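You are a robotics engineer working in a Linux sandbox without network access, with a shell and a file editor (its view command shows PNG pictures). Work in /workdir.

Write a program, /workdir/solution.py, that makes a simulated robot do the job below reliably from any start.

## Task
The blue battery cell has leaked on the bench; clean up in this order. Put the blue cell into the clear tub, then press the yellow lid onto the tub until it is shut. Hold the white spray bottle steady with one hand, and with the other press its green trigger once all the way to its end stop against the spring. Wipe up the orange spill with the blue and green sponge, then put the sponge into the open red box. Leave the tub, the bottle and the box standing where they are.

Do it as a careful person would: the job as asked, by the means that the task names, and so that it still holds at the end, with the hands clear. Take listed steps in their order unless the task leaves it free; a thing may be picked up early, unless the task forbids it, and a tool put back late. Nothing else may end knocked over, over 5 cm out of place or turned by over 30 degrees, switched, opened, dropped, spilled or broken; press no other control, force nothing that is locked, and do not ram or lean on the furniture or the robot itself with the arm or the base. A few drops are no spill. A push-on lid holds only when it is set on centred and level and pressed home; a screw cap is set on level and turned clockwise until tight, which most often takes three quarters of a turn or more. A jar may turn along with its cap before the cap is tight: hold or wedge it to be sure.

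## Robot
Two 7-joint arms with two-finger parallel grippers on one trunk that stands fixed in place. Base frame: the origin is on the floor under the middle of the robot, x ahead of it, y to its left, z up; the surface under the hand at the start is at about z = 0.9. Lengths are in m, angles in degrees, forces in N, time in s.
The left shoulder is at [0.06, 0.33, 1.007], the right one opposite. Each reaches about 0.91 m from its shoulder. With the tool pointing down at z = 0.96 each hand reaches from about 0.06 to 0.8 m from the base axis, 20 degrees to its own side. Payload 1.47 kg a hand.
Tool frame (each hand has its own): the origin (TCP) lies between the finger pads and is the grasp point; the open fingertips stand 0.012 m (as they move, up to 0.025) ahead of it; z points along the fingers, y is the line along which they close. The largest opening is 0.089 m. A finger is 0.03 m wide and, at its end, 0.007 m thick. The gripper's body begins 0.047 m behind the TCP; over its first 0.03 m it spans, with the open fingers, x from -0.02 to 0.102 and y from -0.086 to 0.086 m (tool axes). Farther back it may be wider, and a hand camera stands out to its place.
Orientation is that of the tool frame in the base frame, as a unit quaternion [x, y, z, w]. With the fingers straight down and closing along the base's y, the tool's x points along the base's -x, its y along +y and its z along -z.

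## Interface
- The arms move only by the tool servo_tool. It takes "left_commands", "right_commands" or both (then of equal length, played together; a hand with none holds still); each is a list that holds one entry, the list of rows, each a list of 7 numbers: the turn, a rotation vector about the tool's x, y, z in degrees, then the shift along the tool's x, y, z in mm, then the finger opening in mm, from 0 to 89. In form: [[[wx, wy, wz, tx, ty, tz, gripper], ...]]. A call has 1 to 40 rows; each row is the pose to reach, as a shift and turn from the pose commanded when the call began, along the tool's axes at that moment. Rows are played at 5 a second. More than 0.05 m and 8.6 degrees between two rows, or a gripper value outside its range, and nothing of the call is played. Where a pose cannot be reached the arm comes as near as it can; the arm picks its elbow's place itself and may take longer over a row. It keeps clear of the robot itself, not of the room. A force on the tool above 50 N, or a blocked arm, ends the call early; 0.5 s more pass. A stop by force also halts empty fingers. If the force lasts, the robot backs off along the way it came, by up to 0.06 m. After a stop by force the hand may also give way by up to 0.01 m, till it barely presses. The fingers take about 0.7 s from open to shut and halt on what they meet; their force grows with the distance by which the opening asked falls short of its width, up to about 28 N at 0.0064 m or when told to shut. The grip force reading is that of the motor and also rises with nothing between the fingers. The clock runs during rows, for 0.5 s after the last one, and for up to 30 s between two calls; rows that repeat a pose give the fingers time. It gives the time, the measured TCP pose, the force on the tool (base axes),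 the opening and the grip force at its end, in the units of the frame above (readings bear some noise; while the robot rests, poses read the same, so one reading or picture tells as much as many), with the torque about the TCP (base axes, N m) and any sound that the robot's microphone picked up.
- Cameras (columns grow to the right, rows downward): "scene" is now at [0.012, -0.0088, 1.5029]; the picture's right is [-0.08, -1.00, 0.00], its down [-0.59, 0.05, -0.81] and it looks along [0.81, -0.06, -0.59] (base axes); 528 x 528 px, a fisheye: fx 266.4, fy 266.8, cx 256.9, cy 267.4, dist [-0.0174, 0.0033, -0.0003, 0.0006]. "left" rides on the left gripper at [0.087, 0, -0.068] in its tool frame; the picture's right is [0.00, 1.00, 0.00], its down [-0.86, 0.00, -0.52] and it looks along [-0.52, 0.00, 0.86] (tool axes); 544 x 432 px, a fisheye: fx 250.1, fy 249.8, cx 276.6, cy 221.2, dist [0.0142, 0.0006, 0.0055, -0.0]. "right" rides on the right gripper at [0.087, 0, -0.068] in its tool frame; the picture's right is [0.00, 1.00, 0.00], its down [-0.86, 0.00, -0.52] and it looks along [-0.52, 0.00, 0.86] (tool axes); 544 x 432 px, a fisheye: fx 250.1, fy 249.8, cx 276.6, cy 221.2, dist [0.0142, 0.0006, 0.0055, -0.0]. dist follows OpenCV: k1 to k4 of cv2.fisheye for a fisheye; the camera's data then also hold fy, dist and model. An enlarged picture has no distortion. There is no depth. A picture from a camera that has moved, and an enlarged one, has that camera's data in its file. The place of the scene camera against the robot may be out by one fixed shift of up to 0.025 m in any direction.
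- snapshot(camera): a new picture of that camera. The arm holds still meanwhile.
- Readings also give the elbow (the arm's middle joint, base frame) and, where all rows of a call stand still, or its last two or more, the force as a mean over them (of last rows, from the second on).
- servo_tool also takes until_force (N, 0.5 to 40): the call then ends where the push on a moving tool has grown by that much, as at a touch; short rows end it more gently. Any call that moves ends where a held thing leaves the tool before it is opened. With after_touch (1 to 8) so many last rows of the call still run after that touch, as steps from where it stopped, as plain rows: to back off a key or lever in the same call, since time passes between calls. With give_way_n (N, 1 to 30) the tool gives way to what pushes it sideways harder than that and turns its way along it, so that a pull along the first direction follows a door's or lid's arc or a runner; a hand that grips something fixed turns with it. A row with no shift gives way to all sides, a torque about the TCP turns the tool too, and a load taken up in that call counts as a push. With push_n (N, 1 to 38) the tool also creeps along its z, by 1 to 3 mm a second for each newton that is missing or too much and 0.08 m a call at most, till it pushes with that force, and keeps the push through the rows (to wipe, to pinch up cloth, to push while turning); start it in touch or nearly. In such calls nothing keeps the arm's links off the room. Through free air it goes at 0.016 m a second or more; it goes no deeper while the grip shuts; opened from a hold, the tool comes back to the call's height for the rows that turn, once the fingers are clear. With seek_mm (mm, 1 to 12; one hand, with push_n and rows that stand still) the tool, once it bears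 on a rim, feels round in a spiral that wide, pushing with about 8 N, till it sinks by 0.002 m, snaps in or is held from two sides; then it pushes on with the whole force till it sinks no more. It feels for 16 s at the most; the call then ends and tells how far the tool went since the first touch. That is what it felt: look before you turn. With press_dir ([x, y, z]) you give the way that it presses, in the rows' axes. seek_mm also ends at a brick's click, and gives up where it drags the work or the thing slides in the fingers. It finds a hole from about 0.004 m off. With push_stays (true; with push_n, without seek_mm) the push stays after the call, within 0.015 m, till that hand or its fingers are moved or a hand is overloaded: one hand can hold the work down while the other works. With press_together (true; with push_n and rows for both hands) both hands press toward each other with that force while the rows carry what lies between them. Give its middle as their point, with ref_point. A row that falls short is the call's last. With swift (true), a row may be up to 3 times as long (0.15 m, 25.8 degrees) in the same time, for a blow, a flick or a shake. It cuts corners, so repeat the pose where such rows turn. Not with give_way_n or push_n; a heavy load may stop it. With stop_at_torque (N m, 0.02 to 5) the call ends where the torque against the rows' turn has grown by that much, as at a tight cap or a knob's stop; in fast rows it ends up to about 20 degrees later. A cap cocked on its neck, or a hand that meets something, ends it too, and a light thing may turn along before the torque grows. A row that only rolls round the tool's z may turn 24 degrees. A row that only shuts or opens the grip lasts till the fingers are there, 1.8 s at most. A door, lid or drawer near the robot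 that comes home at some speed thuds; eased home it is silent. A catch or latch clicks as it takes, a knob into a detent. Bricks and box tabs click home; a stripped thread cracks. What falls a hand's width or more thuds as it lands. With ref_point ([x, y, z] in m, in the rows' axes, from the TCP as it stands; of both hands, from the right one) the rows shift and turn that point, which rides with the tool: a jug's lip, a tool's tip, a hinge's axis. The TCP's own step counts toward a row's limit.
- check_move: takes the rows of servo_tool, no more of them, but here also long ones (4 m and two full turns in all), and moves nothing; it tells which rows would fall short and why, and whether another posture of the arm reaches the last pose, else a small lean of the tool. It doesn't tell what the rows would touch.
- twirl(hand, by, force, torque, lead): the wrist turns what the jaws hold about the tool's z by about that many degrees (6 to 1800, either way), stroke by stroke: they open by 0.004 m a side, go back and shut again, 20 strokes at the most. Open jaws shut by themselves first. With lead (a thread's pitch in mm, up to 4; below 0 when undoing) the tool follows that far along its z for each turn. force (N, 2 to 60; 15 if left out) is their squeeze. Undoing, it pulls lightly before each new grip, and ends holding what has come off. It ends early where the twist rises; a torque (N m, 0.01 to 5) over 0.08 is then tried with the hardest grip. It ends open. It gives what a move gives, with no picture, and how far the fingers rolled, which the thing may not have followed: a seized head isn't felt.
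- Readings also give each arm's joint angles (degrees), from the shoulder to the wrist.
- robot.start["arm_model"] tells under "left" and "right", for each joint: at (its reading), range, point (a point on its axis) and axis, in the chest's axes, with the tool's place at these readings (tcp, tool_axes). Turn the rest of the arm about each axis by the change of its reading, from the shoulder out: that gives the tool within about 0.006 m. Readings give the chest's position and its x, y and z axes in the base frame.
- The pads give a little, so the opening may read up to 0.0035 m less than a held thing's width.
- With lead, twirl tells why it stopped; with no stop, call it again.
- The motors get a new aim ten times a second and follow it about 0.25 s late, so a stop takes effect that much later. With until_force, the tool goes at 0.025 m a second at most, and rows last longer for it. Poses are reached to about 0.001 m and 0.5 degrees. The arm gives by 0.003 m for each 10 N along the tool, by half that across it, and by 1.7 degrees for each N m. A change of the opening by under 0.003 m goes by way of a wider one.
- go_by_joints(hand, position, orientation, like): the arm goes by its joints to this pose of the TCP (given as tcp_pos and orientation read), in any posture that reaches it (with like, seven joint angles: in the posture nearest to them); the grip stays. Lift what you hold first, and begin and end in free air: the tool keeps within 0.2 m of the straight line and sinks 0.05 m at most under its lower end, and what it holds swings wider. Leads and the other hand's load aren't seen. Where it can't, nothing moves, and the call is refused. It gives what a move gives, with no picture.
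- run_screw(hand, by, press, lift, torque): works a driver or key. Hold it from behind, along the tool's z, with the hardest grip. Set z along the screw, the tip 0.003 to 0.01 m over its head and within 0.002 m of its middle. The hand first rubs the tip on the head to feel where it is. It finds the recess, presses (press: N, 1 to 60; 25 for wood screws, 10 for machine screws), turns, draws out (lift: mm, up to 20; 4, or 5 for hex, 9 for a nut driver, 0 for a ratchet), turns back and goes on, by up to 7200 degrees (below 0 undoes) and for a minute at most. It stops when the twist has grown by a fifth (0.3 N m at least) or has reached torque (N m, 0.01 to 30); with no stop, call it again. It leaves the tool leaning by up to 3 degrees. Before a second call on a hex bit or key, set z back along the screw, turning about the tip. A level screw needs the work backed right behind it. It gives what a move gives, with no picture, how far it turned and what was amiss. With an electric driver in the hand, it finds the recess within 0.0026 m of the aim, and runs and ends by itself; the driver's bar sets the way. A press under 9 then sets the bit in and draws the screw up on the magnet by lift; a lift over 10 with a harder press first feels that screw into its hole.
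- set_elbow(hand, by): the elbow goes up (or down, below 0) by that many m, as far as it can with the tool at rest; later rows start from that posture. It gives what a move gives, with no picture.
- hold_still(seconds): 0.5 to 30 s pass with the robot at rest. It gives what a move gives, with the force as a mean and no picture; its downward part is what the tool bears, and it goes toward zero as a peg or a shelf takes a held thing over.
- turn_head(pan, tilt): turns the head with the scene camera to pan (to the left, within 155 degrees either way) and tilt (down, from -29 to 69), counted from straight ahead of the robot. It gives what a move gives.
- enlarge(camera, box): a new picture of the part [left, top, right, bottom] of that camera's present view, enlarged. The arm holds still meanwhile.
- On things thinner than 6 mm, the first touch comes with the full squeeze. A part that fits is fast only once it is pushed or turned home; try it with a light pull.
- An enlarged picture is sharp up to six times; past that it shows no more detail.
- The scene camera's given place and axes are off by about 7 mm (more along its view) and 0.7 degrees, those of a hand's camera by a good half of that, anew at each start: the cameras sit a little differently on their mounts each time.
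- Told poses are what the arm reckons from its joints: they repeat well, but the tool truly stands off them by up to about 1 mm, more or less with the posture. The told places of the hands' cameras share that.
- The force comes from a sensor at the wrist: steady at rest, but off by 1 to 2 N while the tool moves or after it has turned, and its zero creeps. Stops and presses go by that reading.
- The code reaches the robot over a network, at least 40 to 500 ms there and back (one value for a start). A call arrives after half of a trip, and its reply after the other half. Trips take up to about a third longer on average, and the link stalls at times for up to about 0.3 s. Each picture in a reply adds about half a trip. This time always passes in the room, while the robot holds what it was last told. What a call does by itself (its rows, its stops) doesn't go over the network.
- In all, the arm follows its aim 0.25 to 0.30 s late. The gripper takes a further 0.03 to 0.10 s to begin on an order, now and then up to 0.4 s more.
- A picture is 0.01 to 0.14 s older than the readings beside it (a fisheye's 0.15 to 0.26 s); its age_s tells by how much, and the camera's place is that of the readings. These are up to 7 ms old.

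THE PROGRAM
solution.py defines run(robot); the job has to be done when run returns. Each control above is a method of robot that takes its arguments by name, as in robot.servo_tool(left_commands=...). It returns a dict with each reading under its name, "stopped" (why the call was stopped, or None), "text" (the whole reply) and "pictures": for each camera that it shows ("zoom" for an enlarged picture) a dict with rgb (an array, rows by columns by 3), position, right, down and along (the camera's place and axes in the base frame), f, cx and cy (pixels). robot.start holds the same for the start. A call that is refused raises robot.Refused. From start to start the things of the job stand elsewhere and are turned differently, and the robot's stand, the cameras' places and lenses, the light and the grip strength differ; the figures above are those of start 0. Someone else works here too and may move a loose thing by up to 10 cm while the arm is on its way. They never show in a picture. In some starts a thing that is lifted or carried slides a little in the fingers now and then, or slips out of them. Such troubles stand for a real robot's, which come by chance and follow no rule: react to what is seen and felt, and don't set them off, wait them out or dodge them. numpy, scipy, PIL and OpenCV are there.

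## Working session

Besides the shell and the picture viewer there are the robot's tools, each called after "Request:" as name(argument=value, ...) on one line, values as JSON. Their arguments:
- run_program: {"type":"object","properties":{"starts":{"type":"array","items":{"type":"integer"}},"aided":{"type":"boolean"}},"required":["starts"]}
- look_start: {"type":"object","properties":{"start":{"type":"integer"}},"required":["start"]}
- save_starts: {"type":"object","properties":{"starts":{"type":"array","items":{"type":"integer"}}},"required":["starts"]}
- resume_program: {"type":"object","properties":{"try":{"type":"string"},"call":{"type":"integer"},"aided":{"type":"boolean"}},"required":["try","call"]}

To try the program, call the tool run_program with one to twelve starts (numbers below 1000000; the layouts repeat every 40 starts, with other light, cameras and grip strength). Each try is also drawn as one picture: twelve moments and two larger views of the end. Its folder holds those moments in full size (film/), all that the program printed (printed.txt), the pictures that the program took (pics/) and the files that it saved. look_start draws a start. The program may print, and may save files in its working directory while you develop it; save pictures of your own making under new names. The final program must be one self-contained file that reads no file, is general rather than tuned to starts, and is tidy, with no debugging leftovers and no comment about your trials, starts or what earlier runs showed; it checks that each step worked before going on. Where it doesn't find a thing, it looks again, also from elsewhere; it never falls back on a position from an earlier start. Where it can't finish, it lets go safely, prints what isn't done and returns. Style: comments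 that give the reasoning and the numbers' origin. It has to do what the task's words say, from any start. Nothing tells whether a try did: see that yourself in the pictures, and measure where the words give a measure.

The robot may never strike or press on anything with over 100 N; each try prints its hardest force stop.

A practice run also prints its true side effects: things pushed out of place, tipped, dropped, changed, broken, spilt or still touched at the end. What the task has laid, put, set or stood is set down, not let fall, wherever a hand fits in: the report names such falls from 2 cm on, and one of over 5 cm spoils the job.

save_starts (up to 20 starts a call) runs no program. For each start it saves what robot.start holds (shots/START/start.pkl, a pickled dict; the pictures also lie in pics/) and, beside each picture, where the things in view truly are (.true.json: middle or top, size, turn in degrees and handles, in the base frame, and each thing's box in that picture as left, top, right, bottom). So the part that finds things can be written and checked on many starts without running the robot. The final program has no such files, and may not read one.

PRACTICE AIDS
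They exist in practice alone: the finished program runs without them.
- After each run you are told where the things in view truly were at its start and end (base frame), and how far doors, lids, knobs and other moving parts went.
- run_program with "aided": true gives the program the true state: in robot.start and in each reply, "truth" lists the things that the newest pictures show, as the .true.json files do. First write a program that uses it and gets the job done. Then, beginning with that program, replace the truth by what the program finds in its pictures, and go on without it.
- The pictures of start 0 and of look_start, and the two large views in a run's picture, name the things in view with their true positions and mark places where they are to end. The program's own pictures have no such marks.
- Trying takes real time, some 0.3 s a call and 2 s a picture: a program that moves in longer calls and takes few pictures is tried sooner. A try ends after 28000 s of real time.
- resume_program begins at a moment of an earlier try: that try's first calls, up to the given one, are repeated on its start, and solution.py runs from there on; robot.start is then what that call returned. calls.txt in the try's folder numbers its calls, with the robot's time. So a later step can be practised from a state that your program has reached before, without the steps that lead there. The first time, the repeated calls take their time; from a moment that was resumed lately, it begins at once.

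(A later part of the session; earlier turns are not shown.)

```bash
cd /workdir && cat src/p52_find.py src/p54_tub.py src/p56_room.py
```

```text
# ---------------------------------------------------------------- finding the coloured things

PATCH = 112                         # side of the small pictures in which things are fitted
ON_BENCH, ANY_WAY = [0, 1, 5], [0, 1, 2, 3, 4, 5]     # what may vary: shifts along x, y, z, turns about them


def coloured(thing):
    """The middle of the thing's coloured parts and the radius that they fill."""
    points = np.vstack([solid.outline() for colour, solid in thing.parts() if colour in COLOURS])
    middle = (points.min(0) + points.max(0)) / 2
    return middle, np.linalg.norm(points - middle, axis=1).max()


class Patch:
    """The surroundings of a thing in one view, as a pinhole camera aimed at it would show them."""

    def __init__(self, view, thing):
        middle, radius = coloured(thing)
        self.p, ahead = view.p, unit(middle - view.p)
        right = unit(np.cross(view.R[:, 1], ahead))
        self.R = np.column_stack([right, np.cross(ahead, right), ahead])
        spread = np.tan(np.arcsin(min(0.85, (1.15 * radius + 0.02) / np.linalg.norm(middle - view.p))))
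        self.focal = PATCH / 2 / spread
        self.detail = view.focal[0] / self.focal      # true pixels per pixel of the patch
        ticks = (np.arange(PATCH) - PATCH / 2) / self.focal
        self.colours = sorted({colour for colour, _ in PARTS[thing.name] if colour in COLOURS})
        self.free, red, *layers = view.sample(view.p + np.dstack([*np.meshgrid(ticks, ticks), np.ones((PATCH, PATCH))]) @ self.R.T,
                                              "free", "red", *self.colours)
        if thing.name != "box":      # its open lid may hide the thing
            self.free *= 1 - cv2.dilate(red, np.ones((3, 3)))
        self.seen = np.array(layers) * self.free

    def paint(self, parts):
        """What the layers would be, given the parts' colours, solids and outlines; far parts are painted first."""
        canvas = np.zeros((2 * PATCH, 2 * PATCH), np.uint8)
        for colour, _, outline in sorted(parts, key=lambda part: -part[1].distance(self.p)):
            d = (outline - self.p) @ self.R
            corners = 2 * (d[:, :2] / np.maximum(d[:, 2:], 0.02) * self.focal + PATCH / 2) + 0.5
            cv2.fillConvexPoly(canvas, cv2.convexHull((16 * corners).round().astype(np.int32)),
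                               self.colours.index(colour) + 1 if colour in self.colours else 0, shift=4)
        return self.free * [cv2.resize((canvas == i + 1).astype(np.float32), (PATCH, PATCH)) for i in range(len(self.colours))]


def painted(thing, patches):
    parts = [(colour, solid, solid.outline()) for colour, solid in thing.parts()]
    return [patch.paint(parts) for patch in patches]


def patches_of(thing, views):
    """Patches of the views that have the thing within their 62 degrees, or nearly."""
    return [Patch(view, thing) for view in views if unit(thing.middle() - view.p) @ view.R[:, 2] > 0.4]


def match(thing, views):
    """How well the thing, so placed, agrees with the views, from 0 to 1: the overlap of its colours
    with those seen in and closely round it. A thing that hardly shows gets little."""
    patches = patches_of(thing, views)
    both = either = 0.0
    for patch, drawn in zip(patches, painted(thing, patches)):
        near = blur(drawn.max(0), 3) > 0.05
        both += patch.detail * np.minimum(drawn, patch.seen).sum()
        either += patch.detail * (np.maximum(drawn, patch.seen) * near).sum()
    return both / (either + 20 * len(views) ** 0.5)


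def fit(thing, views, freedom, blurs=(5, 3, 2, 1, 1), axes=np.eye(3)):
    """Moves the thing, within its freedom along and about the axes, till it looks as in the views:
    Gauss-Newton steps on ever less blurred pictures. What the views leave open stays as it was."""
    patches = [patch for patch in patches_of(thing, views) if patch.free.any()]
    size = coloured(thing)[1]

    def moved(by):
        step = np.zeros(6)
        step[freedom] = by
        return Thing(thing.name, thing.p + axes @ step[:3], Rotation.from_rotvec(axes @ step[3:] / size).as_matrix() @ thing.R)

    for sigma in blurs if patches else ():
        nudge = 0.012 * size * (1 + sigma)
        drawn, *nudged = (painted(moved(by), patches) for by in np.vstack([np.zeros(len(freedom)), nudge * np.eye(len(freedom))]))
        normal, pull = 20 / size ** 2 * np.eye(len(freedom)), 0.0
        for i, patch in enumerate(patches):
            for c, seen in enumerate(patch.seen):
                slopes = np.array([blur(other[i][c] - drawn[i][c], sigma).ravel() for other in nudged]) / nudge
                miss = blur(seen - drawn[i][c], sigma).ravel()
                normal, pull = normal + patch.detail * slopes @ slopes.T, pull + patch.detail * slopes @ miss
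        thing = moved(np.clip(np.linalg.solve(normal, pull), -0.3 * size, 0.3 * size))
    return thing


def resting(name):
    """The ways a thing can lie: the height of its origin over the bench, its axes, and how likely
    that way is. The first is the usual one."""
    def turns(R, period):
        return turn(2, np.arange(0, period, 30)) @ R

    ways = {"lid": [(0, [np.eye(3)]), (SHUT_HEIGHT - LID_HEIGHT, [np.eye(3)])],
            "cell": [(0.0325, [np.eye(3)]), (0.009, turns(turn(1, 90), 180))],
            "sponge": [(0.016, turns(np.eye(3), 180)), (0.016, turns(turn(0, 180), 180)),
                       (0.033, turns(turn(0, 90), 360)), (0.048, turns(turn(1, 90), 360))]}
    return [(z, R, 0.9 if i else 1.0) for i, (z, axes) in enumerate(ways.get(name, [(0, turns(np.eye(3), 360))])) for R in axes]


def freedom_of(thing):
    return [0, 1] if thing.name == "lid" or thing.name == "cell" and standing(thing) else ON_BENCH


def search(name, views, prior):
    """Tries the thing, lying in every way, with each of its parts on each patch of that part's
    colour. prior(places) tells how likely places are. Gives the best fit and its match."""
    colours, centres = zip(*[(colour, solid.centre) for colour, solid in PARTS[name] if colour in COLOURS])
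    z, axes, usual = (np.array(column) for column in zip(*resting(name)))
    offsets = np.array(centres) @ np.swapaxes(axes, 1, 2)
    guesses = {}
    for view in views:
        for colour in set(colours):
            way, part = (index.astype(int) for index in grid(range(len(z)), np.nonzero(np.array(colours) == colour)[0]))
            for ray in view.blobs(colour):
                places = view.p + ray * ((BENCH + z[way] + offsets[way, part, 2] - view.p[2]) / ray[2])[:, None] - offsets[way, part]
                weight = prior(places) * usual[way]
                # A quick vote first: in how many views do the parts' middles fall on their colours?
                votes = weight * sum(other.sample((places + offsets[way, k])[None], colours[k])[0][0]
                                     for k in range(len(colours)) for other in views)
                for i in np.argsort(-votes)[:16]:
                    if votes[i] > 0:
                        guesses.setdefault((*(places[i] / 0.012).round(), way[i]), (Thing(name, places[i], axes[way[i]]), weight[i]))
    for keep, blurs in ((8, (7, 5, 3)), (3, (5, 3, 2, 1, 1)), (1, ())):
        likely = sorted(guesses.values(), key=lambda guess: -match(guess[0], views) * guess[1])[:keep]
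        guesses = {i: (fit(thing, views, freedom_of(thing), blurs), weight) for i, (thing, weight) in enumerate(likely)}
    return (guesses[0][0], match(guesses[0][0], views)) if guesses else (None, 0.0)

# ---------------------------------------------------------------- finding the tub

# The tub has no colour of its own, but three level circles show: radius, height, and weight.
# They are its rim, its label's upper edge and its foot.
TUB_CIRCLES = [(0.048, TUB_HEIGHT, 1.0), (0.047, 0.070, 0.3), (0.0428, 0.003, 1.0)]


def find_tub(views, middle, half, step, prior):
    """The place within a square where edges run best along the tub's circles, and the share of
    the circles that they cover. Doubled angles make an edge count whichever side is brighter."""
    places = sheet(at_height(middle, BENCH), half + 0.055, step)
    offsets = sheet(np.zeros(3), 0.055, step)
    twice = 2 * np.radians(azimuth(offsets))
    score, shown = 0.0, 0.0
    for radius, z, weight in TUB_CIRCLES:
        band = np.exp(-0.5 * ((np.linalg.norm(offsets, axis=-1) - radius) / (0.0005 + 0.7 * step)) ** 2)
        cosine = sine = seen = 0.0
        for view in views:
            grey, edge, free, tint = view.sample(places + z * UP, "grey", "edge", "free", "tint")
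            slopes = np.gradient(blur(grey, max(0.8, 0.001 / step)))
            angle, edge = 2 * np.arctan2(slopes[1], slopes[0]), edge * free * (blur(tint, 0.002 / step) < 0.15)
            cosine, sine, seen = cosine + edge * np.cos(angle), sine + edge * np.sin(angle), seen + free
        band *= weight / band.sum()
        score += cv2.filter2D(cosine, -1, band * np.cos(twice)) + cv2.filter2D(sine, -1, band * np.sin(twice))
        shown += cv2.filter2D(seen, -1, band)
    score /= np.maximum(shown, 0.6 * len(views) * sum(weight for *_, weight in TUB_CIRCLES))
    best = np.unravel_index((score * prior(places) * (np.abs(places - middle)[..., :2].max(-1) <= half)).argmax(), score.shape)
    return Thing("tub", places[best], np.eye(3)), float(score[best])

# ---------------------------------------------------------------- the bench, its fixtures and the spill

def edge_points(views):
    """Places of the edges that three pictures from nearby viewpoints show. Each pixel of the first
    is tried at all distances from 0.2 to 2 m, a pixel of parallax apart, against the other two.
    Also gives the places where lines of sight pass through the bench's plane to something lower."""
    for view in views:
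        view.layers["detail"] = np.tanh(8 * (blur(view.layers["grey"], 0.7) - blur(view.layers["grey"], 3)))
    own = views[0].layers
    rows, columns = own["grey"].shape
    rays = views[0].rays(np.dstack(np.meshgrid(np.arange(0, columns, 2), np.arange(0, rows, 2))))
    step, misses = 0.06, []
    for nearness in np.arange(0.5, 5, step):
        (a, free_a), (b, free_b) = (view.sample(views[0].p + rays / nearness, "detail", "free") for view in views[1:])
        miss = blur(np.abs(a - own["detail"][::2, ::2]) + np.abs(b - own["detail"][::2, ::2]), 1.5)
        misses.append(np.where(free_a * free_b > 0.5, miss, 0.55))      # what is hidden might match, too
    misses = np.array(misses)
    best = misses[1:-1].argmin(0) + 1
    before, least, after = (np.take_along_axis(misses, best[None] + k, 0)[0] for k in (-1, 0, 1))
    rival = np.where(np.abs(np.arange(len(misses))[:, None, None] - best) > 2, misses, 9).min(0)
    sure = (least < 0.6 * rival) & (own["free"][::2, ::2] > 0.5)
    # A match counts where its neighbours agree, and only on the edge itself, not in its halo.
    agree = sum(np.roll(sure, k, (0, 1)) & (np.abs(np.roll(best, k, (0, 1)) - best) < 2) for k in zip(*np.mgrid[-2:3, -2:3].reshape(2, -1)))
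    slope = np.hypot(*np.gradient(blur(own["grey"], 1)))
    sure &= (agree > 12) & (slope > np.maximum(0.015, 0.6 * cv2.dilate(slope, np.ones((7, 7)))))[::2, ::2]
    nearness = 0.5 + step * (best + (before - after) / (2 * np.maximum(before, after) - 2 * least + 1e-6))
    # The distance is unsure by 15 mm at 1 m, growing with its square. Taking the far end of that
    # sinks marks on the bench into it.
    distance = 1 / nearness[sure, None]
    points = views[0].p + rays[sure] * (distance + 0.015 * distance ** 2)
    down = rays[sure][points[:, 2] < BENCH - 0.12]
    return points[distance[:, 0] < 0.9], views[0].p + down * (BENCH - views[0].p[2]) / down[:, 2:]


class Fixtures:
    """Whatever else stands about, as columns under the points seen on it, in a grid of 1 cm."""
    LOW, CELLS = np.array([-0.3, -1.3, BENCH - 0.04]), np.array([160, 260, 64])

    def __init__(self, points):
        count = np.histogramdd(100 * (points[points[:, 2] > BENCH + 0.012] - self.LOW), [np.arange(n + 1) for n in self.CELLS])[0]
        filled = (count > 0) & (27 * ndimage.uniform_filter(count, 3) > 4.5)      # lone points are mismatches
        filled = np.maximum.accumulate(filled[..., ::-1], -1)[..., ::-1]
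        self.field = ndimage.distance_transform_edt(~filled, 0.01) if filled.any() else np.ones(self.CELLS)

    def distance(self, P):
        cells = 100 * (P.reshape(-1, 3) - self.LOW) - 0.5
        return ndimage.map_coordinates(self.field, cells.T, order=1, mode="nearest").reshape(P.shape[:-1])


def edge_contrast(views, lines, out, apart):
    """How much brighter it is just inside each line of points than outside. A camera beyond the
    line also sees the bench's side, whose lower edge misleads, so it counts for little."""
    steps = shown = 0.0
    for view in views:
        (inner, free), (outer, also) = (view.sample(lines + side * apart * out, "grey", "free") for side in (-1, 1))
        weight = free * also * np.where(((view.p - lines) * out).sum(-1) < 0, 1.0, 0.25)
        steps += (weight * np.clip(np.log((inner + 0.1) / (outer + 0.1)), -0.1, 0.3)).sum(-1)
        shown += weight.sum(-1)
    return steps / np.maximum(shown, 0.25 * len(views) * lines.shape[-2])


def find_bench(views, points, gaps):
    """The rectangle round the points, and short of the gaps, whose sides stand out best against the darker floor."""
    def side(az):
        out, along = heading(az), heading(az + 90)
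        depths = (points @ out).max() + np.arange(0.01, 0.8, 0.005)
        span = np.linspace((points @ along).min() - 0.1, (points @ along).max() + 0.1, 60)
        contrast = edge_contrast(views, depths[:, None, None] * out + span[:, None] * along + BENCH * UP, out, 0.005)
        contrast -= 0.003 * np.searchsorted(np.sort(gaps[(gaps @ along > span[0]) & (gaps @ along < span[-1]) & (gaps @ out > depths[0])] @ out), depths)
        return contrast.max(), depths[contrast.argmax()]

    yaw = max(np.arange(0, 90, 0.5), key=lambda yaw: sum(side(yaw + az)[0] ** 2 for az in (0, 90, 180, 270)))
    high, low = np.reshape([side(yaw + az)[1] for az in (0, 90, 180, 270)], (2, 2))
    return Bench(turn(2, yaw)[:2, :2] @ (high - low) / 2, yaw, (high + low) / 2)


def refine_edge(bench, view, p):
    """Shifts the bench so that its edge nearest to p lies where this close view shows it, if it does."""
    out, shifts = bench.outward(p), np.arange(-0.025, 0.025, 0.001)
    line = at_height(p, BENCH) + bench.inside(p) * out + np.linspace(-0.14, 0.14, 57)[:, None] * np.cross(UP, out)
    contrast = edge_contrast([view], line + shifts[:, None, None] * out, out, 0.002)
    if contrast.max() > 0.1:
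        bench.p = bench.p + np.median(shifts[contrast > 0.9 * contrast.max()]) * out


def find_spill(views, middle, half, step):
    """The points of a square on the bench that are orange in most of the views that show them.
    Gaps of 12 mm are filled, since a glare may lie on the liquid."""
    places = sheet(at_height(middle, BENCH), half, step)
    orange, free = np.swapaxes([view.sample(places, "orange", "free") for view in views], 0, 1)
    wet = (orange * free).sum(0) > 0.45 * np.maximum(free.sum(0), 0.5 * len(views))
    return places, ndimage.binary_fill_holes(wet | ndimage.binary_closing(wet, iterations=round(0.006 / step)))
```

```bash
cd /workdir && cat src/p60_job.py src/p62_survey.py
```

```text
# ---------------------------------------------------------------- looking, going, picking, putting

CAMERA = np.array([0.087, 0.0, -0.068])     # a hand's camera in its tool axes
OPEN = 0.089
# The least match that counts as a find: about two thirds of what each thing gets in plain sight.
ENOUGH = {"box": 0.55, "lid": 0.55, "sponge": 0.5, "bottle": 0.42, "cell": 0.4, "tub": 0.26}


class Things(dict):
    def __missing__(self, name):
        raise Trouble(f"the {name} has not been found")


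class Job:
    """What the robot knows of the bench, and the moves that all steps share."""

    def __init__(self, robot):
        self.rig = Rig(robot)
        self.plan = Planner(self.rig)
        self.mount = {hand: np.zeros(3) for hand in HANDS}
        self.things, self.bench, self.spill = Things(), None, None
        self.rounds, self.sprayed = 0, False
        self.held = dict.fromkeys(HANDS)      # per hand: the thing, in tool axes
        self.rest = {}
        # Till the bench has been seen, the hands stay over anything as tall as the bottle.
        self.plan.obstacles["bench"] = [block((0.2, 2), 2, (0, BENCH + 0.28))]

    def note(self, thing):
        self.things[thing.name] = thing
        self.plan.obstacles[thing.name] = thing.solids()

    def load(self, hand):
        held = self.held[hand]
        return NO_LOAD if held is None else placed(FILLING[held.name], held.p, held.R)

    def holder(self, name):
        return next((hand for hand in HANDS if self.held[hand] and self.held[hand].name == name), None)

    def holds(self, hand):
        """The cell and the lid keep the fingers apart; the sponge, which gives, shows as 3 to 5 N of grip force."""
        name = self.held[hand].name
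        low, high = {"cell": (0.012, 0.024), "lid": (0.004, 0.013), "sponge": (0.008, 0.065)}[name]
        return low < self.rig.width(hand) < high and self.rig.state[hand + "_finger_force"] > 1.0

    def check_hold(self, hand):
        if not self.holds(hand):
            raise Trouble(f"the {self.held[hand].name} is not in the fingers")

    def back_off(self, hand):
        """Takes a hand 6 cm up or back, whichever way has more room, unless it is in the open."""
        arm, (p, R) = self.rig.arms[hand], self.rig.pose(hand)
        ways = unit([UP, -R[:, 2], UP - R[:, 2], UP + unit(arm.shoulder - p)])
        steps = p + np.array([0, 0.02, 0.04, 0.06])[:, None, None] * ways
        room = self.plan.hand_room(steps, np.broadcast_to(R, steps.shape + (3,)), self.rig.opening[hand], self.load(hand))
        if room[0, 0] < 0.03:
            score = np.minimum(room, 0.04).sum(0) - (arm.spare_reach(steps[-1], R) < 0) * 0.03
            self.rig.glide(hand, steps[-1, score.argmax()], until_force=12)

    def go(self, hand, found, what):
        """Goes to the last posture of the first of the found runs to which there is a way; gives
        that run's candidate. Where the arm strays from the way, it is planned anew from there."""
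        for _, candidate, postures in found:
            for _ in range(3):
                way = self.plan.way(hand, postures[-1], self.load(hand), self.bench)
                if way is None:
                    break
                if all(self.rig.swing(hand, q) for q in way):
                    return candidate
        raise Trouble(f"the {hand} hand finds no way {what}")

    def parking(self, hand):
        """Postures of an arm drawn back to its own side, out of the other's way."""
        if not self.rest.get(hand):
            side = 1 if hand == "left" else -1
            x, y, az = grid((0.16, 0.22, 0.28), (0.38, 0.44, 0.50), (-30, 0, 30, 60))
            places = np.column_stack([x, side * y, 0 * x + BENCH + 0.42])
            self.rest[hand] = self.plan.reach(hand, [(places, tool(side * az))], OPEN, 3 * (x - y), other=None)
        return self.rest[hand]

    def park(self, hand):
        if not any(np.abs(self.rig.joints(hand) - postures[0]).max() < 15 for _, _, postures in self.parking(hand)):
            self.go(hand, self.parking(hand), "to its parking place")

    def alone(self, hand, poses, opening, cost=0.0, keep=1, **options):
        """Plans for one arm as if the other were parked."""
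        other = self.plan.body(OTHER[hand], first(self.parking(OTHER[hand]), "parking place")[2][0], OPEN)
        return self.plan.reach(hand, poses, opening, cost, other=np.concatenate(other), keep=keep, **options)

    def nearer(self, p):
        return min(HANDS, key=lambda hand: np.linalg.norm(p - self.rig.arms[hand].shoulder))

    def view(self, hand):
        """A picture of a hand's camera. Pictures are a quarter of a second old, hence the pause."""
        self.rig.call("hold_still", seconds=0.5)
        picture = self.rig.call("snapshot", camera=hand)["pictures"][hand]
        spheres = self.plan.body(OTHER[hand], self.rig.joints(OTHER[hand]), OPEN) + self.plan.body(hand, self.rig.joints(hand), OPEN)[:2]
        spheres.append(placed(np.vstack([sight_spheres(self.rig.width(hand)), self.load(hand) + (0, 0, 0, 0.008)]), *self.rig.pose(hand)))
        return View(picture, self.rig.pose(hand), self.mount[hand], np.vstack(spheres))

    def face(self, hand, target, name="", slant=0, unlike=()):
        """Sets a hand's camera 0.22 m from a point of the named thing, as nearly at that slant from
        the vertical as it can, and gives the picture. The point lies 20 degrees off the tool's z,
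        or as far from a load; the fingers begin at 45. The view should differ from those in unlike."""
        az, lean, roll = grid(np.arange(0, 360, 30), (1, 20, 35, 50, 65), np.arange(0, 360, 30))
        sight, load = tool(az, lean, roll), self.load(hand)
        aside = np.degrees(np.arctan2(CAMERA[0] - load[:, 0] - load[:, 3], load[:, 2] - CAMERA[2]))
        R = sight @ turn(1, np.clip(aside.min(initial=40) - 20, -8, 20))
        line = target - np.linspace(0.03, 0.22, 8)[:, None] * sight[:, None, :, 2]
        hidden = self.plan.room(np.concatenate([line, np.full(line.shape[:2] + (1,), 0.015)], -1), ("bench", name)) < 0
        cost = np.abs(lean - slant) / 40 + 3.0 * hidden
        for view in unlike:
            cost = cost + 4 * np.maximum(0, sight[:, :, 2] @ unit(target - view.p) - 0.6)
        self.park(OTHER[hand])
        if not self.held[hand]:      # an empty hand gets room to open there
            load = hand_spheres(OPEN)[:20] + (0, 0, 0, 0.008)
        self.go(hand, self.plan.reach(hand, [(line[:, -1] - R @ CAMERA, R)], self.rig.opening[hand], cost, load), "to a viewpoint")
        return self.view(hand)

    def find(self, name, views, middle, radius, likely=lambda places: 1.0):
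        """Notes a thing if the views show it within that radius, on the bench and not inside
        anything else; tells whether they do."""
        def prior(places):
            free = np.linalg.norm((places - middle)[..., :2], axis=-1) < radius
            if self.bench:
                probes = np.concatenate([places + 0.012 * UP, 0 * places[..., :1]], -1)[..., None, :]
                free &= (self.bench.inside(places) > -0.01) & (self.plan.room(probes, ("bench", "cell", name)) > 0.004)
            return free * likely(places)

        thing, quality = None, 0.0
        if name == "tub":
            thing, quality = find_tub(views, middle, radius, 0.001 if radius < 0.2 else 0.003, prior)
        else:
            if radius < 0.2:      # most likely it lies much as it did
                thing = fit(self.things[name], views, freedom_of(self.things[name]))
                quality = match(thing, views) * (np.linalg.norm(thing.p - middle) < radius)
            if radius > 0.03 and quality < 0.7:
                thing, quality = max((thing, quality), search(name, views, prior), key=lambda found: found[1])
        if quality > ENOUGH[name]:
            self.note(thing)
        return quality > ENOUGH[name]

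    def spot(self, name, view, radius=0.125):
        """Finds a thing in a close view, by default within the 10 cm by which someone may have
        moved it. Gives how far it is from where it was, or None if it does not show."""
        before = self.things[name]
        if not self.find(name, [view], before.p, radius):
            return None
        thing = self.things[name]
        if name in ("box", "bottle"):      # one view leaves their places open; so long as they stay, all count
            views = [view] + before.views[-2:] * int(np.linalg.norm(thing.p - before.p) < 0.02)
            self.note(fit(thing, views, ON_BENCH))
            self.things[name].views = views
        return np.linalg.norm(self.things[name].p - before.p)

    def inspect(self, name, hand=None, slant=0, unlike=()):
        """Looks at a thing from close by; from another side if it does not show, and again if it
        has been moved out of the picture's middle. Gives the picture."""
        vain = list(unlike)
        for _ in range(3):
            target = self.things[name].middle()
            view = self.face(hand or self.nearer(target), target, name, slant, vain)
            shift = self.spot(name, view)
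            if shift is None:
                vain.append(view)
            elif shift < 0.04:
                return view
        raise Trouble(f"the {name} is not where it was")

    def approach(self, hand, name, runs, opening, skip):
        """runs(thing) offers runs of poses at a thing, and their costs. Goes to the last pose of
        the best and looks once more from there, since someone may have moved the thing meanwhile;
        gives the run as that look corrects it. If the thing does not show where it was, it is
        inspected anew; if it then turns out to have stayed, it was only hidden."""
        self.park(OTHER[hand])
        stayed = False
        for _ in range(4):
            before = self.things[name]
            poses, cost = runs(before)
            i = self.go(hand, self.plan.reach(hand, poses, opening, cost, self.load(hand), skip), f"to the {name}")
            if self.spot(name, self.view(hand), 0.02) is None and not stayed:
                self.inspect(name, hand, 50 if name == "bottle" else 20)
                stayed = np.linalg.norm(self.things[name].p - before.p) < 0.01
            elif np.trace(before.R.T @ self.things[name].R) > 2.95:      # turned by under 13 degrees
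                return [(p[i], R[i]) for p, R in runs(self.things[name])[0]]
        raise Trouble(f"the {name} does not stay put")

    def take(self, hand, name, squeeze):
        """Shuts the fingers on a thing and notes how it lies in the hand."""
        thing, (p, R) = self.things[name], self.rig.pose(hand)
        self.rig.fingers(hand, squeeze)
        self.held[hand] = Thing(name, R.T @ (thing.p - p), R.T @ thing.R)
        del self.plan.obstacles[name]

    def let_go(self, hand, opening):
        """Opens the fingers and notes the thing where they leave it."""
        held, (p, R) = self.held[hand], self.rig.pose(hand)
        self.rig.fingers(hand, opening)
        self.held[hand] = None
        self.note(Thing(held.name, p + R @ held.p, R @ held.R))

    def lower(self, hand, p, force=2.0, beyond=0.006):
        """Goes straight down to where the hand or its load should touch; tells whether it did.
        A touch more than 15 mm too early is a mishap."""
        self.rig.move(hand, p + 0.015 * UP, until_force=6, rest=1)
        return bool(self.rig.glide(hand, p - beyond * UP, speed=0.012, until_force=force))


def first(found, what):
    if not found:
        raise Trouble(f"there is no {what}")
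    return found[0]


def holding(held, p, R):
    """Tool poses that bring a held thing, given in tool axes, to the poses p, R."""
    R = R @ held.R.T
    return p - R @ held.p, R

# ---------------------------------------------------------------- looking over the bench

def scan(job, hand, cameras, R, cost):
    """Takes a hand's camera to the best of these places and gives three pictures from there,
    7 cm apart in a triangle, so that an edge of any direction shows its distance."""
    places, corners = cameras - R @ CAMERA, ring(0.04, 0, 3)
    found = job.plan.reach(hand, [(places + corner, R) for corner in corners], job.rig.opening[hand], cost, job.load(hand))
    i = job.go(hand, found, "to a lookout")
    views = [job.view(hand)]
    for corner in corners[1::-1]:
        job.rig.move(hand, (places[i] + corner, R[i]))
        views.append(job.view(hand))
    return views


def near_lookout(job, hand, drift):
    """Fingers down, half a metre over the near edge: this shows the near half of the bench."""
    x, y, az = grid((0.28, 0.22, 0.16), (0.3, 0.36), (0, -15, 15))
    cameras = np.column_stack([x, y * (1 if hand == "left" else -1), 0 * x + BENCH + 0.5]) + drift
    return scan(job, hand, cameras, tool(az), np.abs(az) / 30 + 5 * (y - x))


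def far_lookout(job, hand, middle):
    """Camera on top and as far out as the arm goes, to one side of the middle: the far half."""
    ahead, aside, tilt, az = grid(np.arange(-0.3, 0.11, 0.05), (0.28, 0.2, 0.1), (30, 40, 50), (0, -20, 20))
    way = azimuth(middle)
    cameras = at_height(middle, BENCH + 0.48) + ahead[:, None] * heading(way) + aside[:, None] * heading(way + (90 if hand == "left" else -90))
    return scan(job, hand, cameras, tool(way + az, tilt, 180), tilt / 40 + np.abs(az) / 40 - 8 * (ahead + aside))


def look_round(job):
    """Each hand's pictures from its near and its far lookout. Every further round looks from
    places 8 cm off in a new direction, so what was hidden may show."""
    drift = 0.08 * heading(140 * job.rounds) * (job.rounds > 0)
    job.rounds += 1
    views = {hand: near_lookout(job, hand, drift) for hand in sorted(HANDS, key=lambda h: -abs(job.rig.pose(h)[0][1]))}
    if job.bench is None:
        find_things(job, ("box", "lid", "sponge"), [own[0] for own in views.values()])
    middle = np.mean([thing.p for thing in job.things.values()] or [(0.55, 0, BENCH)], 0) + drift
    for hand in sorted(HANDS, key=lambda h: np.linalg.norm(middle - job.rig.arms[h].shoulder)):
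        views[hand] += far_lookout(job, hand, middle)
    return views


def find_things(job, names, views):
    """Notes those of the named things that show anywhere in the views. The things of one job lie
    together, so a place 0.8 m from the others counts half; that rules out look-alikes in the room."""
    for name in names:
        middle = np.mean([thing.p for thing in job.things.values()] or [(0.55, 0, BENCH)], 0)
        job.find(name, views, middle, 1.0, lambda places: 1 / (1 + ((places - middle) ** 2).sum(-1) / 0.8 ** 2))


def survey(job):
    """Finds the bench, the things, the spill, and everything else that stands in the way."""
    for hand in HANDS:
        job.rig.fingers(hand, OPEN)
    own = look_round(job)
    for hand, views in own.items():
        error = mount_error(views)
        job.mount[hand] = job.mount[hand] + error
        for view in views:
            view.p = view.p + view.tool[1] @ error
    triples = [views[k:k + 3] for views in own.values() for k in (0, 3)]
    points, gaps = (np.vstack(column) for column in zip(*map(edge_points, triples)))
    views = [triple[0] for triple in triples]
    job.things, job.bench, job.plan.obstacles = Things(), None, {"bench": job.plan.obstacles["bench"]}
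    find_things(job, ("box", "lid", "sponge"), views)
    job.bench = find_bench(views, np.array([job.things[name].p for name in ("box", "lid", *job.things)]), gaps)
    find_things(job, ("sponge", "bottle", "cell", "tub"), views)
    # What was seen within 2 cm of a thing is that thing; near a shoulder it is the arm.
    room = job.plan.room(np.column_stack([points, 0 * points[:, 0]])[:, None], ("bench",))
    apart = np.min([np.linalg.norm(points - arm.shoulder, axis=1) for arm in job.rig.arms.values()], 0)
    job.plan.obstacles.update(bench=job.bench.solids(), fixtures=[Fixtures(points[(room > 0.02) & (apart > 0.17)])])
    places, wet = find_spill(views, job.bench.p, 0.8, 0.004)
    patches, _ = ndimage.label(wet & (job.bench.inside(places) > 0))
    sizes = np.bincount(patches[patches > 0], minlength=1)
    missing = [name for name in PARTS if name not in job.things] + ["spill"] * int(sizes.max() < 20)
    if missing:
        raise Trouble("not found: " + ", ".join(missing))
    job.spill = places[patches == sizes.argmax()]
```

```bash
cd /workdir && cat src/p70_carry.py src/p72_lid.py
```

```text
# ---------------------------------------------------------------- carrying the cell and the sponge

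HOME = {"cell": "tub", "sponge": "box"}


def by_thickness(held):
    return held.name == "sponge" and abs(held.R[1, 2]) > 0.7


def openings(held):
    """Openings to approach, to hold and to let go. The sponge is soft, and is squeezed to about half."""
    if held.name == "sponge":
        return (0.070, 0.014, 0.044) if by_thickness(held) else (0.086, 0.038, 0.076)
    return (0.060, 0.0, 0.028) if held.name == "cell" else (0.030, 0.0, 0.030)


def standing(cell):
    return abs(cell.R[2, 2]) > 0.7


def grips(thing):
    """Costs and tool poses, in the thing's axes, that take it across its width from above. Leaning
    fingers reach farther, and so does a sponge taken by one end."""
    upright = thing.name == "cell" and standing(thing)
    along = heading(azimuth(thing.R[:, 2] if thing.name == "cell" and not upright else thing.R[:, 0]))
    kinds = [(0, 0, 0), (20, 180, 0), (35, 180, 0), (50, 180, 0)]
    if thing.name == "sponge":
        kinds += [(20, 0, 0.03), (35, 0, 0.03), (35, 180, 0.03), (55, 180, 0.03)]
    for lean, roll, back in kinds:
        R = tool(azimuth(along), lean, roll)
        # The pads' middle is 12 mm ahead of the TCP and 12 mm from the tips, which are 30 mm wide.
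        lowest = BENCH + (0.003 if thing.name == "cell" else 0.009) - 0.012 * R[2, 2] + 0.015 * abs(R[2, 0])
        pads = at_height(thing.p - back * along, thing.p[2] + 0.014 if upright else max(lowest, thing.p[2]))
        yield lean / 60 + 20 * back, (thing.R.T @ (pads - 0.012 * R[:, 2] - thing.p), thing.R.T @ R)


def grasp_runs(thing, grip):
    """The grasp, and the pose 7 cm back from it, halfway between upward and along the fingers."""
    if thing.name == "cell" and standing(thing):
        side, askew = np.arange(0, 360, 15), 0
    else:
        side, askew = grid((0, 180), (0, -10, 10, -20, 20))      # the fingers straighten a thing that lies askew
    axes = thing.turned(side + askew)
    p, R = thing.p + axes @ grip[0], axes @ grip[1]
    return [(p, R), (p + 0.07 * unit(UP - R[..., 2]), R)], np.abs(askew) / 10


def on_floor(held, R, shift, gap):
    """TCP places, from the foot of the tub or box, that leave the held thing that gap over its floor."""
    filling = placed(FILLING[held.name], 0 * shift, R @ held.R)
    return shift - R @ held.p + (FLOOR + gap - (filling[..., 2] - filling[..., 3]).min(-1))[:, None] * UP


def cell_spots(held):
    """The cell standing or lying in the tub: tool places and axes, gaps and costs."""
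    yaw, pitch, x, gap = grid(np.arange(0, 360, 15), (0, 90, 180, 270), (0, -0.012, 0.012, -0.024, 0.024), (0, 0.008))
    R = turn(2, yaw) @ turn(1, pitch) @ turn(2, 90 - azimuth(held.R[1])) @ held.R.T
    cost = np.where(R[:, 2, 2] < -0.3, np.abs(x) / 0.04 + gap / 0.008, np.inf)
    return on_floor(held, R, x[:, None] * heading(yaw), gap), R, gap, cost


def settling(p, R):
    """For poses of the sponge in the box's axes: how high its middle comes to rest when it tips
    about its lowest corner, and how far it would then lie beyond the walls, 144 x 94 mm apart."""
    rows, half = np.arange(len(p)), np.array([0.048, 0.033, 0.016])
    face = (np.abs(R[:, 2]) / half * (1.3, 1.0, 0.8)).argmax(1)      # when in doubt, the worse face
    normal = R[rows, :, face] * np.sign(R[rows, 2, face])[:, None]
    tip = Rotation.from_rotvec(unit(np.cross(normal, UP) + 1e-9) * np.arccos(np.clip(normal[:, 2:], -1, 1))).as_matrix()
    corners = p[:, None] + (balls((-1, 1), (-1, 1), (-1, 1), 0)[:, :3] * half) @ np.swapaxes(R, 1, 2)
    pivot = corners[rows, corners[..., 2].argmin(1)][:, None]
    lying = pivot + (corners - pivot) @ np.swapaxes(tip, 1, 2)
    return FLOOR + half[face], (np.abs(lying[..., :2]) - (0.072, 0.047)).max((1, 2))


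def sponge_spots(job, hand, held):
    """The same for the sponge, in the box's axes. Room is short between the walls, the open lid
    and the end of the arm's reach, so random poses are bred for wide margins and for a sponge
    that sinks little and ends under the rim."""
    box, arm, random = job.things["box"], job.rig.arms[hand], np.random.default_rng(0)
    load = placed(FILLING["sponge"], held.p, held.R)
    count = 30000
    lean = random.normal(0, (12, 35, 15), (count, 3)) + random.integers(4, size=(count, 3)) * (90, 0, 180)
    R = turn(2, lean[:, 2]) @ turn(1, lean[:, 1]) @ turn(0, lean[:, 0]) @ held.R.T
    R[:count // 3] = Rotation.random(count // 3, random).as_matrix()
    low, high = np.array([(-0.045, 0.045), (-0.025, 0.025), (0, 0.03)]).T      # its place, and the gap under it
    spot = random.uniform(low, high, (count, 3)) * random.random((count, 1))
    for step in (0.2, 0.15, 0.1, 0.07, 0.05, 0.03, 0.02, 0.0):
        p = on_floor(held, R, spot * (1, 1, 0), spot[:, 2])
        margin = np.where(R[:, 2, 2] < 0, arm.spare_reach(box.p + p @ box.R.T, box.R @ R), -1)
        some = np.argsort(margin < -0.03, kind="stable")[:5000]
        p, R, spot, margin = p[some], R[some], spot[some], margin[some]
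        for rise in (0, 0.04):
            margin = np.minimum(margin, job.plan.hand_room(
                box.p + p @ box.R.T + rise * UP, box.R @ R, openings(held)[2], load, ("bench", "sponge")))
        middle = p + R @ held.p
        rest, beyond = settling(middle, R @ held.R)
        sink = middle[:, 2] - rest
        cost = (np.interp(sink, (0, 0.017, 0.04, 0.1), (0, 0.7, 3, 30)) + np.interp(margin, (-1, 0.002, 0.008), (1000, 2.5, 0))
                + np.maximum(np.interp(rest, (0.019, 0.033, 0.048), (0, 0.8, 6)), np.interp(beyond, (-0.002, 0.02), (0, 5))))
        best = np.argsort(cost)[:150]
        result = p[best], R[best], spot[best, 2], np.where((margin[best] > 0.002) & (sink[best] < 0.041), cost[best], np.inf)
        parents, noise = np.concatenate([best, random.choice(best, 1200)]), random.normal(0, step, (1350, 6))
        noise[:150] = 0
        R = Rotation.from_rotvec(noise[:, :3]).as_matrix() @ R[parents]
        spot = np.clip(spot[parents] + 0.05 * noise[:, 3:], low, high)
    return result


def face_down(held):
    """The sponge's axes when it lies flat under the fingers, whichever face is up."""
    return turn(0, 0 if held.R[2, 2] < 0 else 180)


def stow_runs(job, hand, held):
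    """For a place of the tub or box: the poses that set the held thing in, and those over its rim."""
    p, R, gap, cost = cell_spots(held) if held.name == "cell" else sponge_spots(job, hand, held)

    def runs(home):
        low, axes = home.p + p @ home.R.T, home.R @ R
        return [(low, axes), (low + (home.middle()[2] - BENCH + 0.012 - gap)[:, None] * UP, axes)], cost
    return runs


def in_hand(name, grip):
    return Thing(name, -grip[1].T @ grip[0], grip[1].T)


def grasp_cost(job, hand, thing, grip):
    poses, cost = grasp_runs(thing, grip)
    found = job.alone(hand, poses, openings(in_hand(thing.name, grip))[0], cost, skip=(thing.name, "bench"))
    return found[0][0] if found else np.inf


def stow_cost(job, hand, held):
    poses, cost = stow_runs(job, hand, held)(job.things[HOME[held.name]])
    load = placed(FILLING[held.name], held.p, held.R)
    found = job.alone(hand, poses, openings(held)[2], cost, load=load, skip=(held.name, "bench"))
    return found[0][0] if found else np.inf


def choose_grip(job, name, errand):
    """The hand and grip that take a thing best and also serve for what is to be done with it."""
    options = []
    for hand in HANDS:
        for cost, grip in grips(job.things[name]):
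            cost += grasp_cost(job, hand, job.things[name], grip)
            if np.isfinite(cost):
                options.append((cost + errand(hand, in_hand(name, grip)), hand, grip))
    options = sorted((o for o in options if np.isfinite(o[0])), key=lambda o: o[0])
    return first(options, f"way to take the {name}")[1:]


def pick(job, name, hand, grip):
    wide, squeeze, _ = openings(in_hand(name, grip))
    job.rig.fingers(hand, wide)
    (p, R), (over, _) = job.approach(hand, name, lambda thing: grasp_runs(thing, grip), wide, (name, "bench"))
    job.rig.move(hand, (over, R), p + 0.7 * (over - p))
    job.rig.move(hand, p, until_force=6)
    job.take(hand, name, squeeze)
    job.rig.move(hand, over, speed=0.1)
    job.check_hold(hand)


def set_down(job, hand, suits=lambda thing: True):
    """Sets the held thing on a free spot of the bench, the way up that it was taken."""
    held = job.held[hand]
    level = job.things[held.name]
    x, y, yaw = grid(np.arange(0.2, 0.7, 0.05), np.arange(-0.6, 0.61, 0.05), np.arange(0, 360, 45))
    places, axes = np.column_stack([x, y, 0 * x + level.p[2]]), level.turned(yaw)
    room = job.plan.room(np.column_stack([places, 0 * x])[:, None], ("bench",))
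    cost = np.where((room > 0.08) & (job.bench.inside(places) > 0.025), 5 * np.hypot(x - 0.45, y)
                    + np.interp(np.minimum(room, job.bench.inside(places)), (0, 0.08, 0.15), (6, 1, 0)), np.inf)
    p, R = holding(held, places, axes)
    job.park(OTHER[hand])
    runs = job.plan.reach(hand, [(p, R), (p + 0.06 * UP, R)], openings(held)[0],
                          cost, job.load(hand), () if held.name == "lid" else ("bench",), keep=60)
    i = job.go(hand, (run for run in runs if suits(Thing(held.name, places[run[1]], axes[run[1]]))), "to a free spot")
    job.lower(hand, p[i], beyond=0.012)
    job.let_go(hand, openings(held)[0])
    job.back_off(hand)


def stow(job, hand):
    """Sets the cell into the tub or the sponge into the box."""
    held = job.held[hand]
    release = openings(held)[2]
    (p, R), (over, _) = job.approach(hand, HOME[held.name], stow_runs(job, hand, held), release, ("bench",))
    job.check_hold(hand)
    job.rig.move(hand, (over, R))
    job.lower(hand, p, beyond=0.008)
    job.let_go(hand, release)
    job.rig.move(hand, over, speed=0.08)


def cell_in_tub(job):
    x, y, z = job.things["cell"].p - job.things["tub"].p
    return z < 0.045 and np.hypot(x, y) < 0.042


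def tub_the_cell(job):
    """A grip that cannot reach into the tub comes last: the cell is then set down halfway and taken anew."""
    job.inspect("tub")
    for _ in range(3):
        if not job.holder("cell"):
            if cell_in_tub(job):
                return
            pick(job, "cell", *choose_grip(job, "cell", lambda hand, held: min(stow_cost(job, hand, held), 12.0)))
        hand = job.holder("cell")
        if np.isfinite(stow_cost(job, hand, job.held[hand])):
            stow(job, hand)
            # From straight above a standing cell shows no blue.
            if job.spot("cell", job.view(hand)) is None:
                job.inspect("cell", hand, 20)
        else:
            takers = [(cost + stow_cost(job, h, in_hand("cell", grip)), h, grip) for h in HANDS for cost, grip in grips(job.things["cell"])]
            _, taker, grip = min(takers, key=lambda taker: taker[0])
            set_down(job, hand, lambda cell: grasp_cost(job, taker, cell, grip) < 2.0)
    if job.holder("cell") or not cell_in_tub(job):
        raise Trouble("the cell is not in the tub")

# ---------------------------------------------------------------- the lid

# The lid is wider than the fingers open. So it is slid till it juts out over the bench's edge,
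# with its middle 15 mm inside, and is pinched there, the tips 12 mm deep.
INSET, PINCH = 0.015, LID_RADIUS - 0.012 + tip_ahead(LID_HEIGHT)
# It is set on 12 mm too far and sloping by 12 degrees, then drawn back by 7 mm more than that: its
# skirt has 3 mm of play on the tub, and the tub's place is known to 4 mm.
BEYOND, SLOPE, PULL = 0.012, 12, 0.007


def pinch_run(lid, az, roll):
    """Level fingers, one under and one over the lid: the pinch, and the pose 4 cm before it."""
    R = tool(az, 88, roll)
    p = lid + LID_HEIGHT / 2 * UP - PINCH * heading(az)
    return [(p, R), (p - 0.04 * R[..., 2], R)]


def pinched(roll):
    """The lid in the axes of the tool that pinches it."""
    R = tool(0, 90, roll).T
    return Thing("lid", R @ np.array([PINCH, 0, -LID_HEIGHT / 2]), R)


def cover_runs(tub, held):
    """The lid too far over the tub, its far side low, so that its skirt hangs outside the far rim
    while the lower finger still clears the near one."""
    az = np.arange(0, 360, 10)
    p, R = holding(held, tub.p + (TUB_HEIGHT + 0.002) * UP + BEYOND * heading(az), turn(2, az) @ turn(1, SLOPE))
    return [(p, R), (p + 0.04 * UP, R)], 0.0


def slide_runs(lid, goal):
    """The fingers, 70 mm apart, stand behind the lid like the sides of a V and so keep it centred."""
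    way = unit(goal - lid)
    R = tool(azimuth(way), 0, np.array([0, 180]))
    behind = (0.014 + np.sqrt(LID_RADIUS ** 2 - 0.035 ** 2)) * way
    low = (0.0025 + tip_ahead(0.07)) * UP
    start, end = lid - behind + low - 0.014 * way, goal - behind + low
    return [(end + 0 * R[:, 0], R), (start + 0 * R[:, 0], R), (start + 0.07 * UP + 0 * R[:, 0], R)], 0.0


def in_place(lid, spot):
    return np.linalg.norm(lid - spot) < 0.006


def choose_edge(job):
    """The hand, the spot at the bench's edge and the pinch there, for which all of the way works."""
    lid, tub = job.things["lid"].p, job.things["tub"]
    spots, inward = job.bench.edge_spots(INSET, lid)
    index, slant, roll = grid(range(len(spots)), np.arange(-45, 46, 15), (90, -90))
    index = index.astype(int)
    way = np.linspace(lid, spots, 12).swapaxes(0, 1)
    free = job.plan.room(np.concatenate([way[:, :, None] + ring(LID_RADIUS, 0.008, 12), np.full(way.shape[:2] + (12, 1), 0.008)], -1),
                         ("bench", "lid")).min(-1) > 0
    cost = np.where(free[index], 4 * np.linalg.norm(spots[index] - lid, axis=-1) + np.abs(slant) / 100, np.inf)
    options = []
    for hand in HANDS:
        for side in (90, -90):
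            held = pinched(side)
            cover = job.alone(hand, cover_runs(tub, held)[0], 0.015, load=placed(FILLING["lid"], held.p, held.R), skip=("tub", "lid"))
            run = pinch_run(spots[index], inward[index] + slant, side)
            for total, i, _ in cover and job.alone(hand, run, 0.03, np.where(roll == side, cost, np.inf), skip=("lid",), keep=12):
                slide = [(0.0,)] if in_place(lid, spots[index[i]]) else job.alone(
                    hand, slide_runs(lid, spots[index[i]])[0], 0.07, skip=("bench", "lid"))
                if slide:
                    options.append((total + cover[0][0] + slide[0][0], hand, spots[index[i]], inward[index[i]] + slant[i], side))
    return first(sorted(options, key=lambda o: o[0]), "way to pinch the lid")[1:]


def slide_lid(job, hand, goal):
    job.rig.fingers(hand, 0.07)
    (end, R), (start, _), (over, _) = job.approach(hand, "lid", lambda lid: slide_runs(lid.p, goal), 0.07, ("bench", "lid"))
    job.rig.move(hand, (over, R), start + 0.02 * UP)
    job.rig.move(hand, start, until_force=5)
    job.rig.move(hand, end, speed=0.06, rest=1)
    back = end + 0.012 * unit(start - end)
    job.rig.move(hand, back, back + 0.08 * UP)
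    job.note(Thing("lid", goal, np.eye(3)))


def pinch_lid(job, hand, az, roll):
    job.rig.fingers(hand, 0.03)
    run = pinch_run(job.things["lid"].p, az, roll)
    job.go(hand, job.plan.reach(hand, run, 0.03, skip=("bench", "lid")), "to pinch the lid")
    (p, R), _ = run
    job.rig.move(hand, (p, R), until_force=5)
    job.take(hand, "lid", 0.0)
    job.held[hand] = pinched(roll)
    job.check_hold(hand)
    # Up and inward, so that it is over the bench should it slip.
    job.rig.move(hand, p + 0.015 * UP, p + 0.06 * UP + 0.02 * heading(az), speed=0.08)
    job.check_hold(hand)


def cover_tub(job, hand):
    (p, R), (over, _) = job.approach(hand, "tub", lambda tub: cover_runs(tub, job.held[hand]), 0.015, ("tub",))
    job.check_hold(hand)
    job.rig.move(hand, (over, R))
    if not job.lower(hand, p, force=1.5):
        raise Trouble("the lid met no rim")
    # Drawn back along its own slope, just clear of the rim, the skirt hooks the tub and centres it.
    back = turn(2, azimuth(R[:, 2])) @ turn(1, SLOPE) @ (-1, 0, 0)
    p = at_height(p, job.rig.pose(hand)[0][2] + 0.001)
    job.rig.move(hand, (p, R))
    p = p + (BEYOND + PULL) * back
    job.rig.move(hand, p, speed=0.012)
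    job.let_go(hand, 0.014)
    job.rig.move(hand, p + 0.038 * back, speed=0.1)
    job.rig.move(hand, p + 0.05 * back + 0.05 * UP)


def press_runs(lid):
    """Shut fingers on the lid's middle; where they lean, it is their lower corner that presses."""
    az, lean, roll = grid(np.arange(0, 360, 20), (0, 20, 35, 50), (0, 180))
    R = tool(az, lean, roll)
    corner = -0.015 * np.sign(R[:, 2, 0].round(6))[:, None] * R[:, :, 0]
    p = at_height(lid.p, BENCH + SHUT_HEIGHT) - tip_ahead(0.0) * R[:, :, 2] - corner
    return [(p, R), (p + 0.06 * UP, R)], lean / 30


def press_lid(job, hand):
    """Tells whether the lid is home: it snaps at about 13 N, and one that rides on the rim stays 4 mm too high."""
    job.rig.fingers(hand, 0.0)
    (p, R), (over, _) = job.approach(hand, "lid", press_runs, 0.0, ("lid", "tub"))
    job.rig.move(hand, (over, R))
    job.lower(hand, p + 0.004 * UP, beyond=0.01)
    job.rig.glide(hand, p - 0.014 * UP, speed=0.008, until_force=22)
    snapped = "snap" in job.rig.state["text"]
    job.rig.move(hand, p + 0.012 * UP, speed=0.05)
    home = snapped or job.lower(hand, p) and job.rig.pose(hand)[0][2] < p[2] + 0.0015
    job.rig.move(hand, over)
    return home


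def nudge_runs(lid, tub):
    """A lid that rides on the rim hangs lowest where it juts out. Pushed from there with the back
    of the shut fingers, it slides till its skirt meets the tub, and drops into place."""
    out = heading(azimuth(lid.p - tub.p))
    lean, roll = grid((0, -20, 20, -40, 40), (0, 180))
    R = tool(azimuth(out) + 90, lean, roll)
    tips = at_height(tub.p, BENCH + TUB_HEIGHT - 0.012) - tip_ahead(0.0) * R[:, :, 2]
    start = tips + (np.linalg.norm((lid.p - tub.p)[:2]) + LID_RADIUS + 0.020) * out
    return [(tips + (LID_RADIUS + 0.002) * out, R), (start, R), (start + 0.05 * UP, R)], np.abs(lean) / 40


def nudge_lid(job):
    poses, cost = nudge_runs(job.things["lid"], job.things["tub"])
    costs = {hand: job.alone(hand, poses, 0.0, cost, skip=("lid", "tub")) for hand in HANDS}
    hand = min(HANDS, key=lambda h: costs[h][0][0] if costs[h] else np.inf)
    job.park(OTHER[hand])
    job.rig.fingers(hand, 0.0)
    i = job.go(hand, job.plan.reach(hand, poses, 0.0, cost, skip=("lid", "tub")), "to centre the lid")
    end, start, over = (p[i] for p, _ in poses)
    job.rig.move(hand, start, until_force=4)
    job.rig.move(hand, end, speed=0.012)
    job.rig.move(hand, start, over)


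def lid_on_tub(job):
    return job.things["lid"].p[2] > BENCH + 0.06


def look_at_lid(job, hand=None):
    view = job.inspect("lid", hand)
    refine_edge(job.bench, view, job.things["lid"].p)
    job.plan.obstacles["bench"] = job.bench.solids()


def shut_the_tub(job):
    if not job.holder("lid") and not lid_on_tub(job):
        job.inspect("tub")
        look_at_lid(job)
        for _ in range(3):
            hand, spot, az, roll = choose_edge(job)
            if not in_place(job.things["lid"].p, spot):
                slide_lid(job, hand, spot)
                look_at_lid(job, hand)
            if np.linalg.norm(job.things["lid"].p - spot) < 0.015 and abs(job.bench.inside(job.things["lid"].p) - INSET) < 0.007:
                pinch_lid(job, hand, az, roll)
                break
        else:
            raise Trouble("the lid does not come to lie at the edge")
    if job.holder("lid"):
        cover_tub(job, job.holder("lid"))
    hand = job.nearer(job.things["tub"].p)
    for _ in range(4):
        job.inspect("lid", hand)
        if not lid_on_tub(job):
            raise Trouble("the lid is not on the tub")
        if press_lid(job, hand):
            return
        # Under the lid the tub shows only from the side.
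        views = []
        for _ in range(2):
            views.append(job.face(hand, job.things["lid"].p - 0.04 * UP, "lid", 50, views))
        job.find("lid", views, job.things["lid"].p, 0.125)
        job.find("tub", views, job.things["lid"].p, 0.05)
        nudge_lid(job)
    raise Trouble("the lid does not go home")
```

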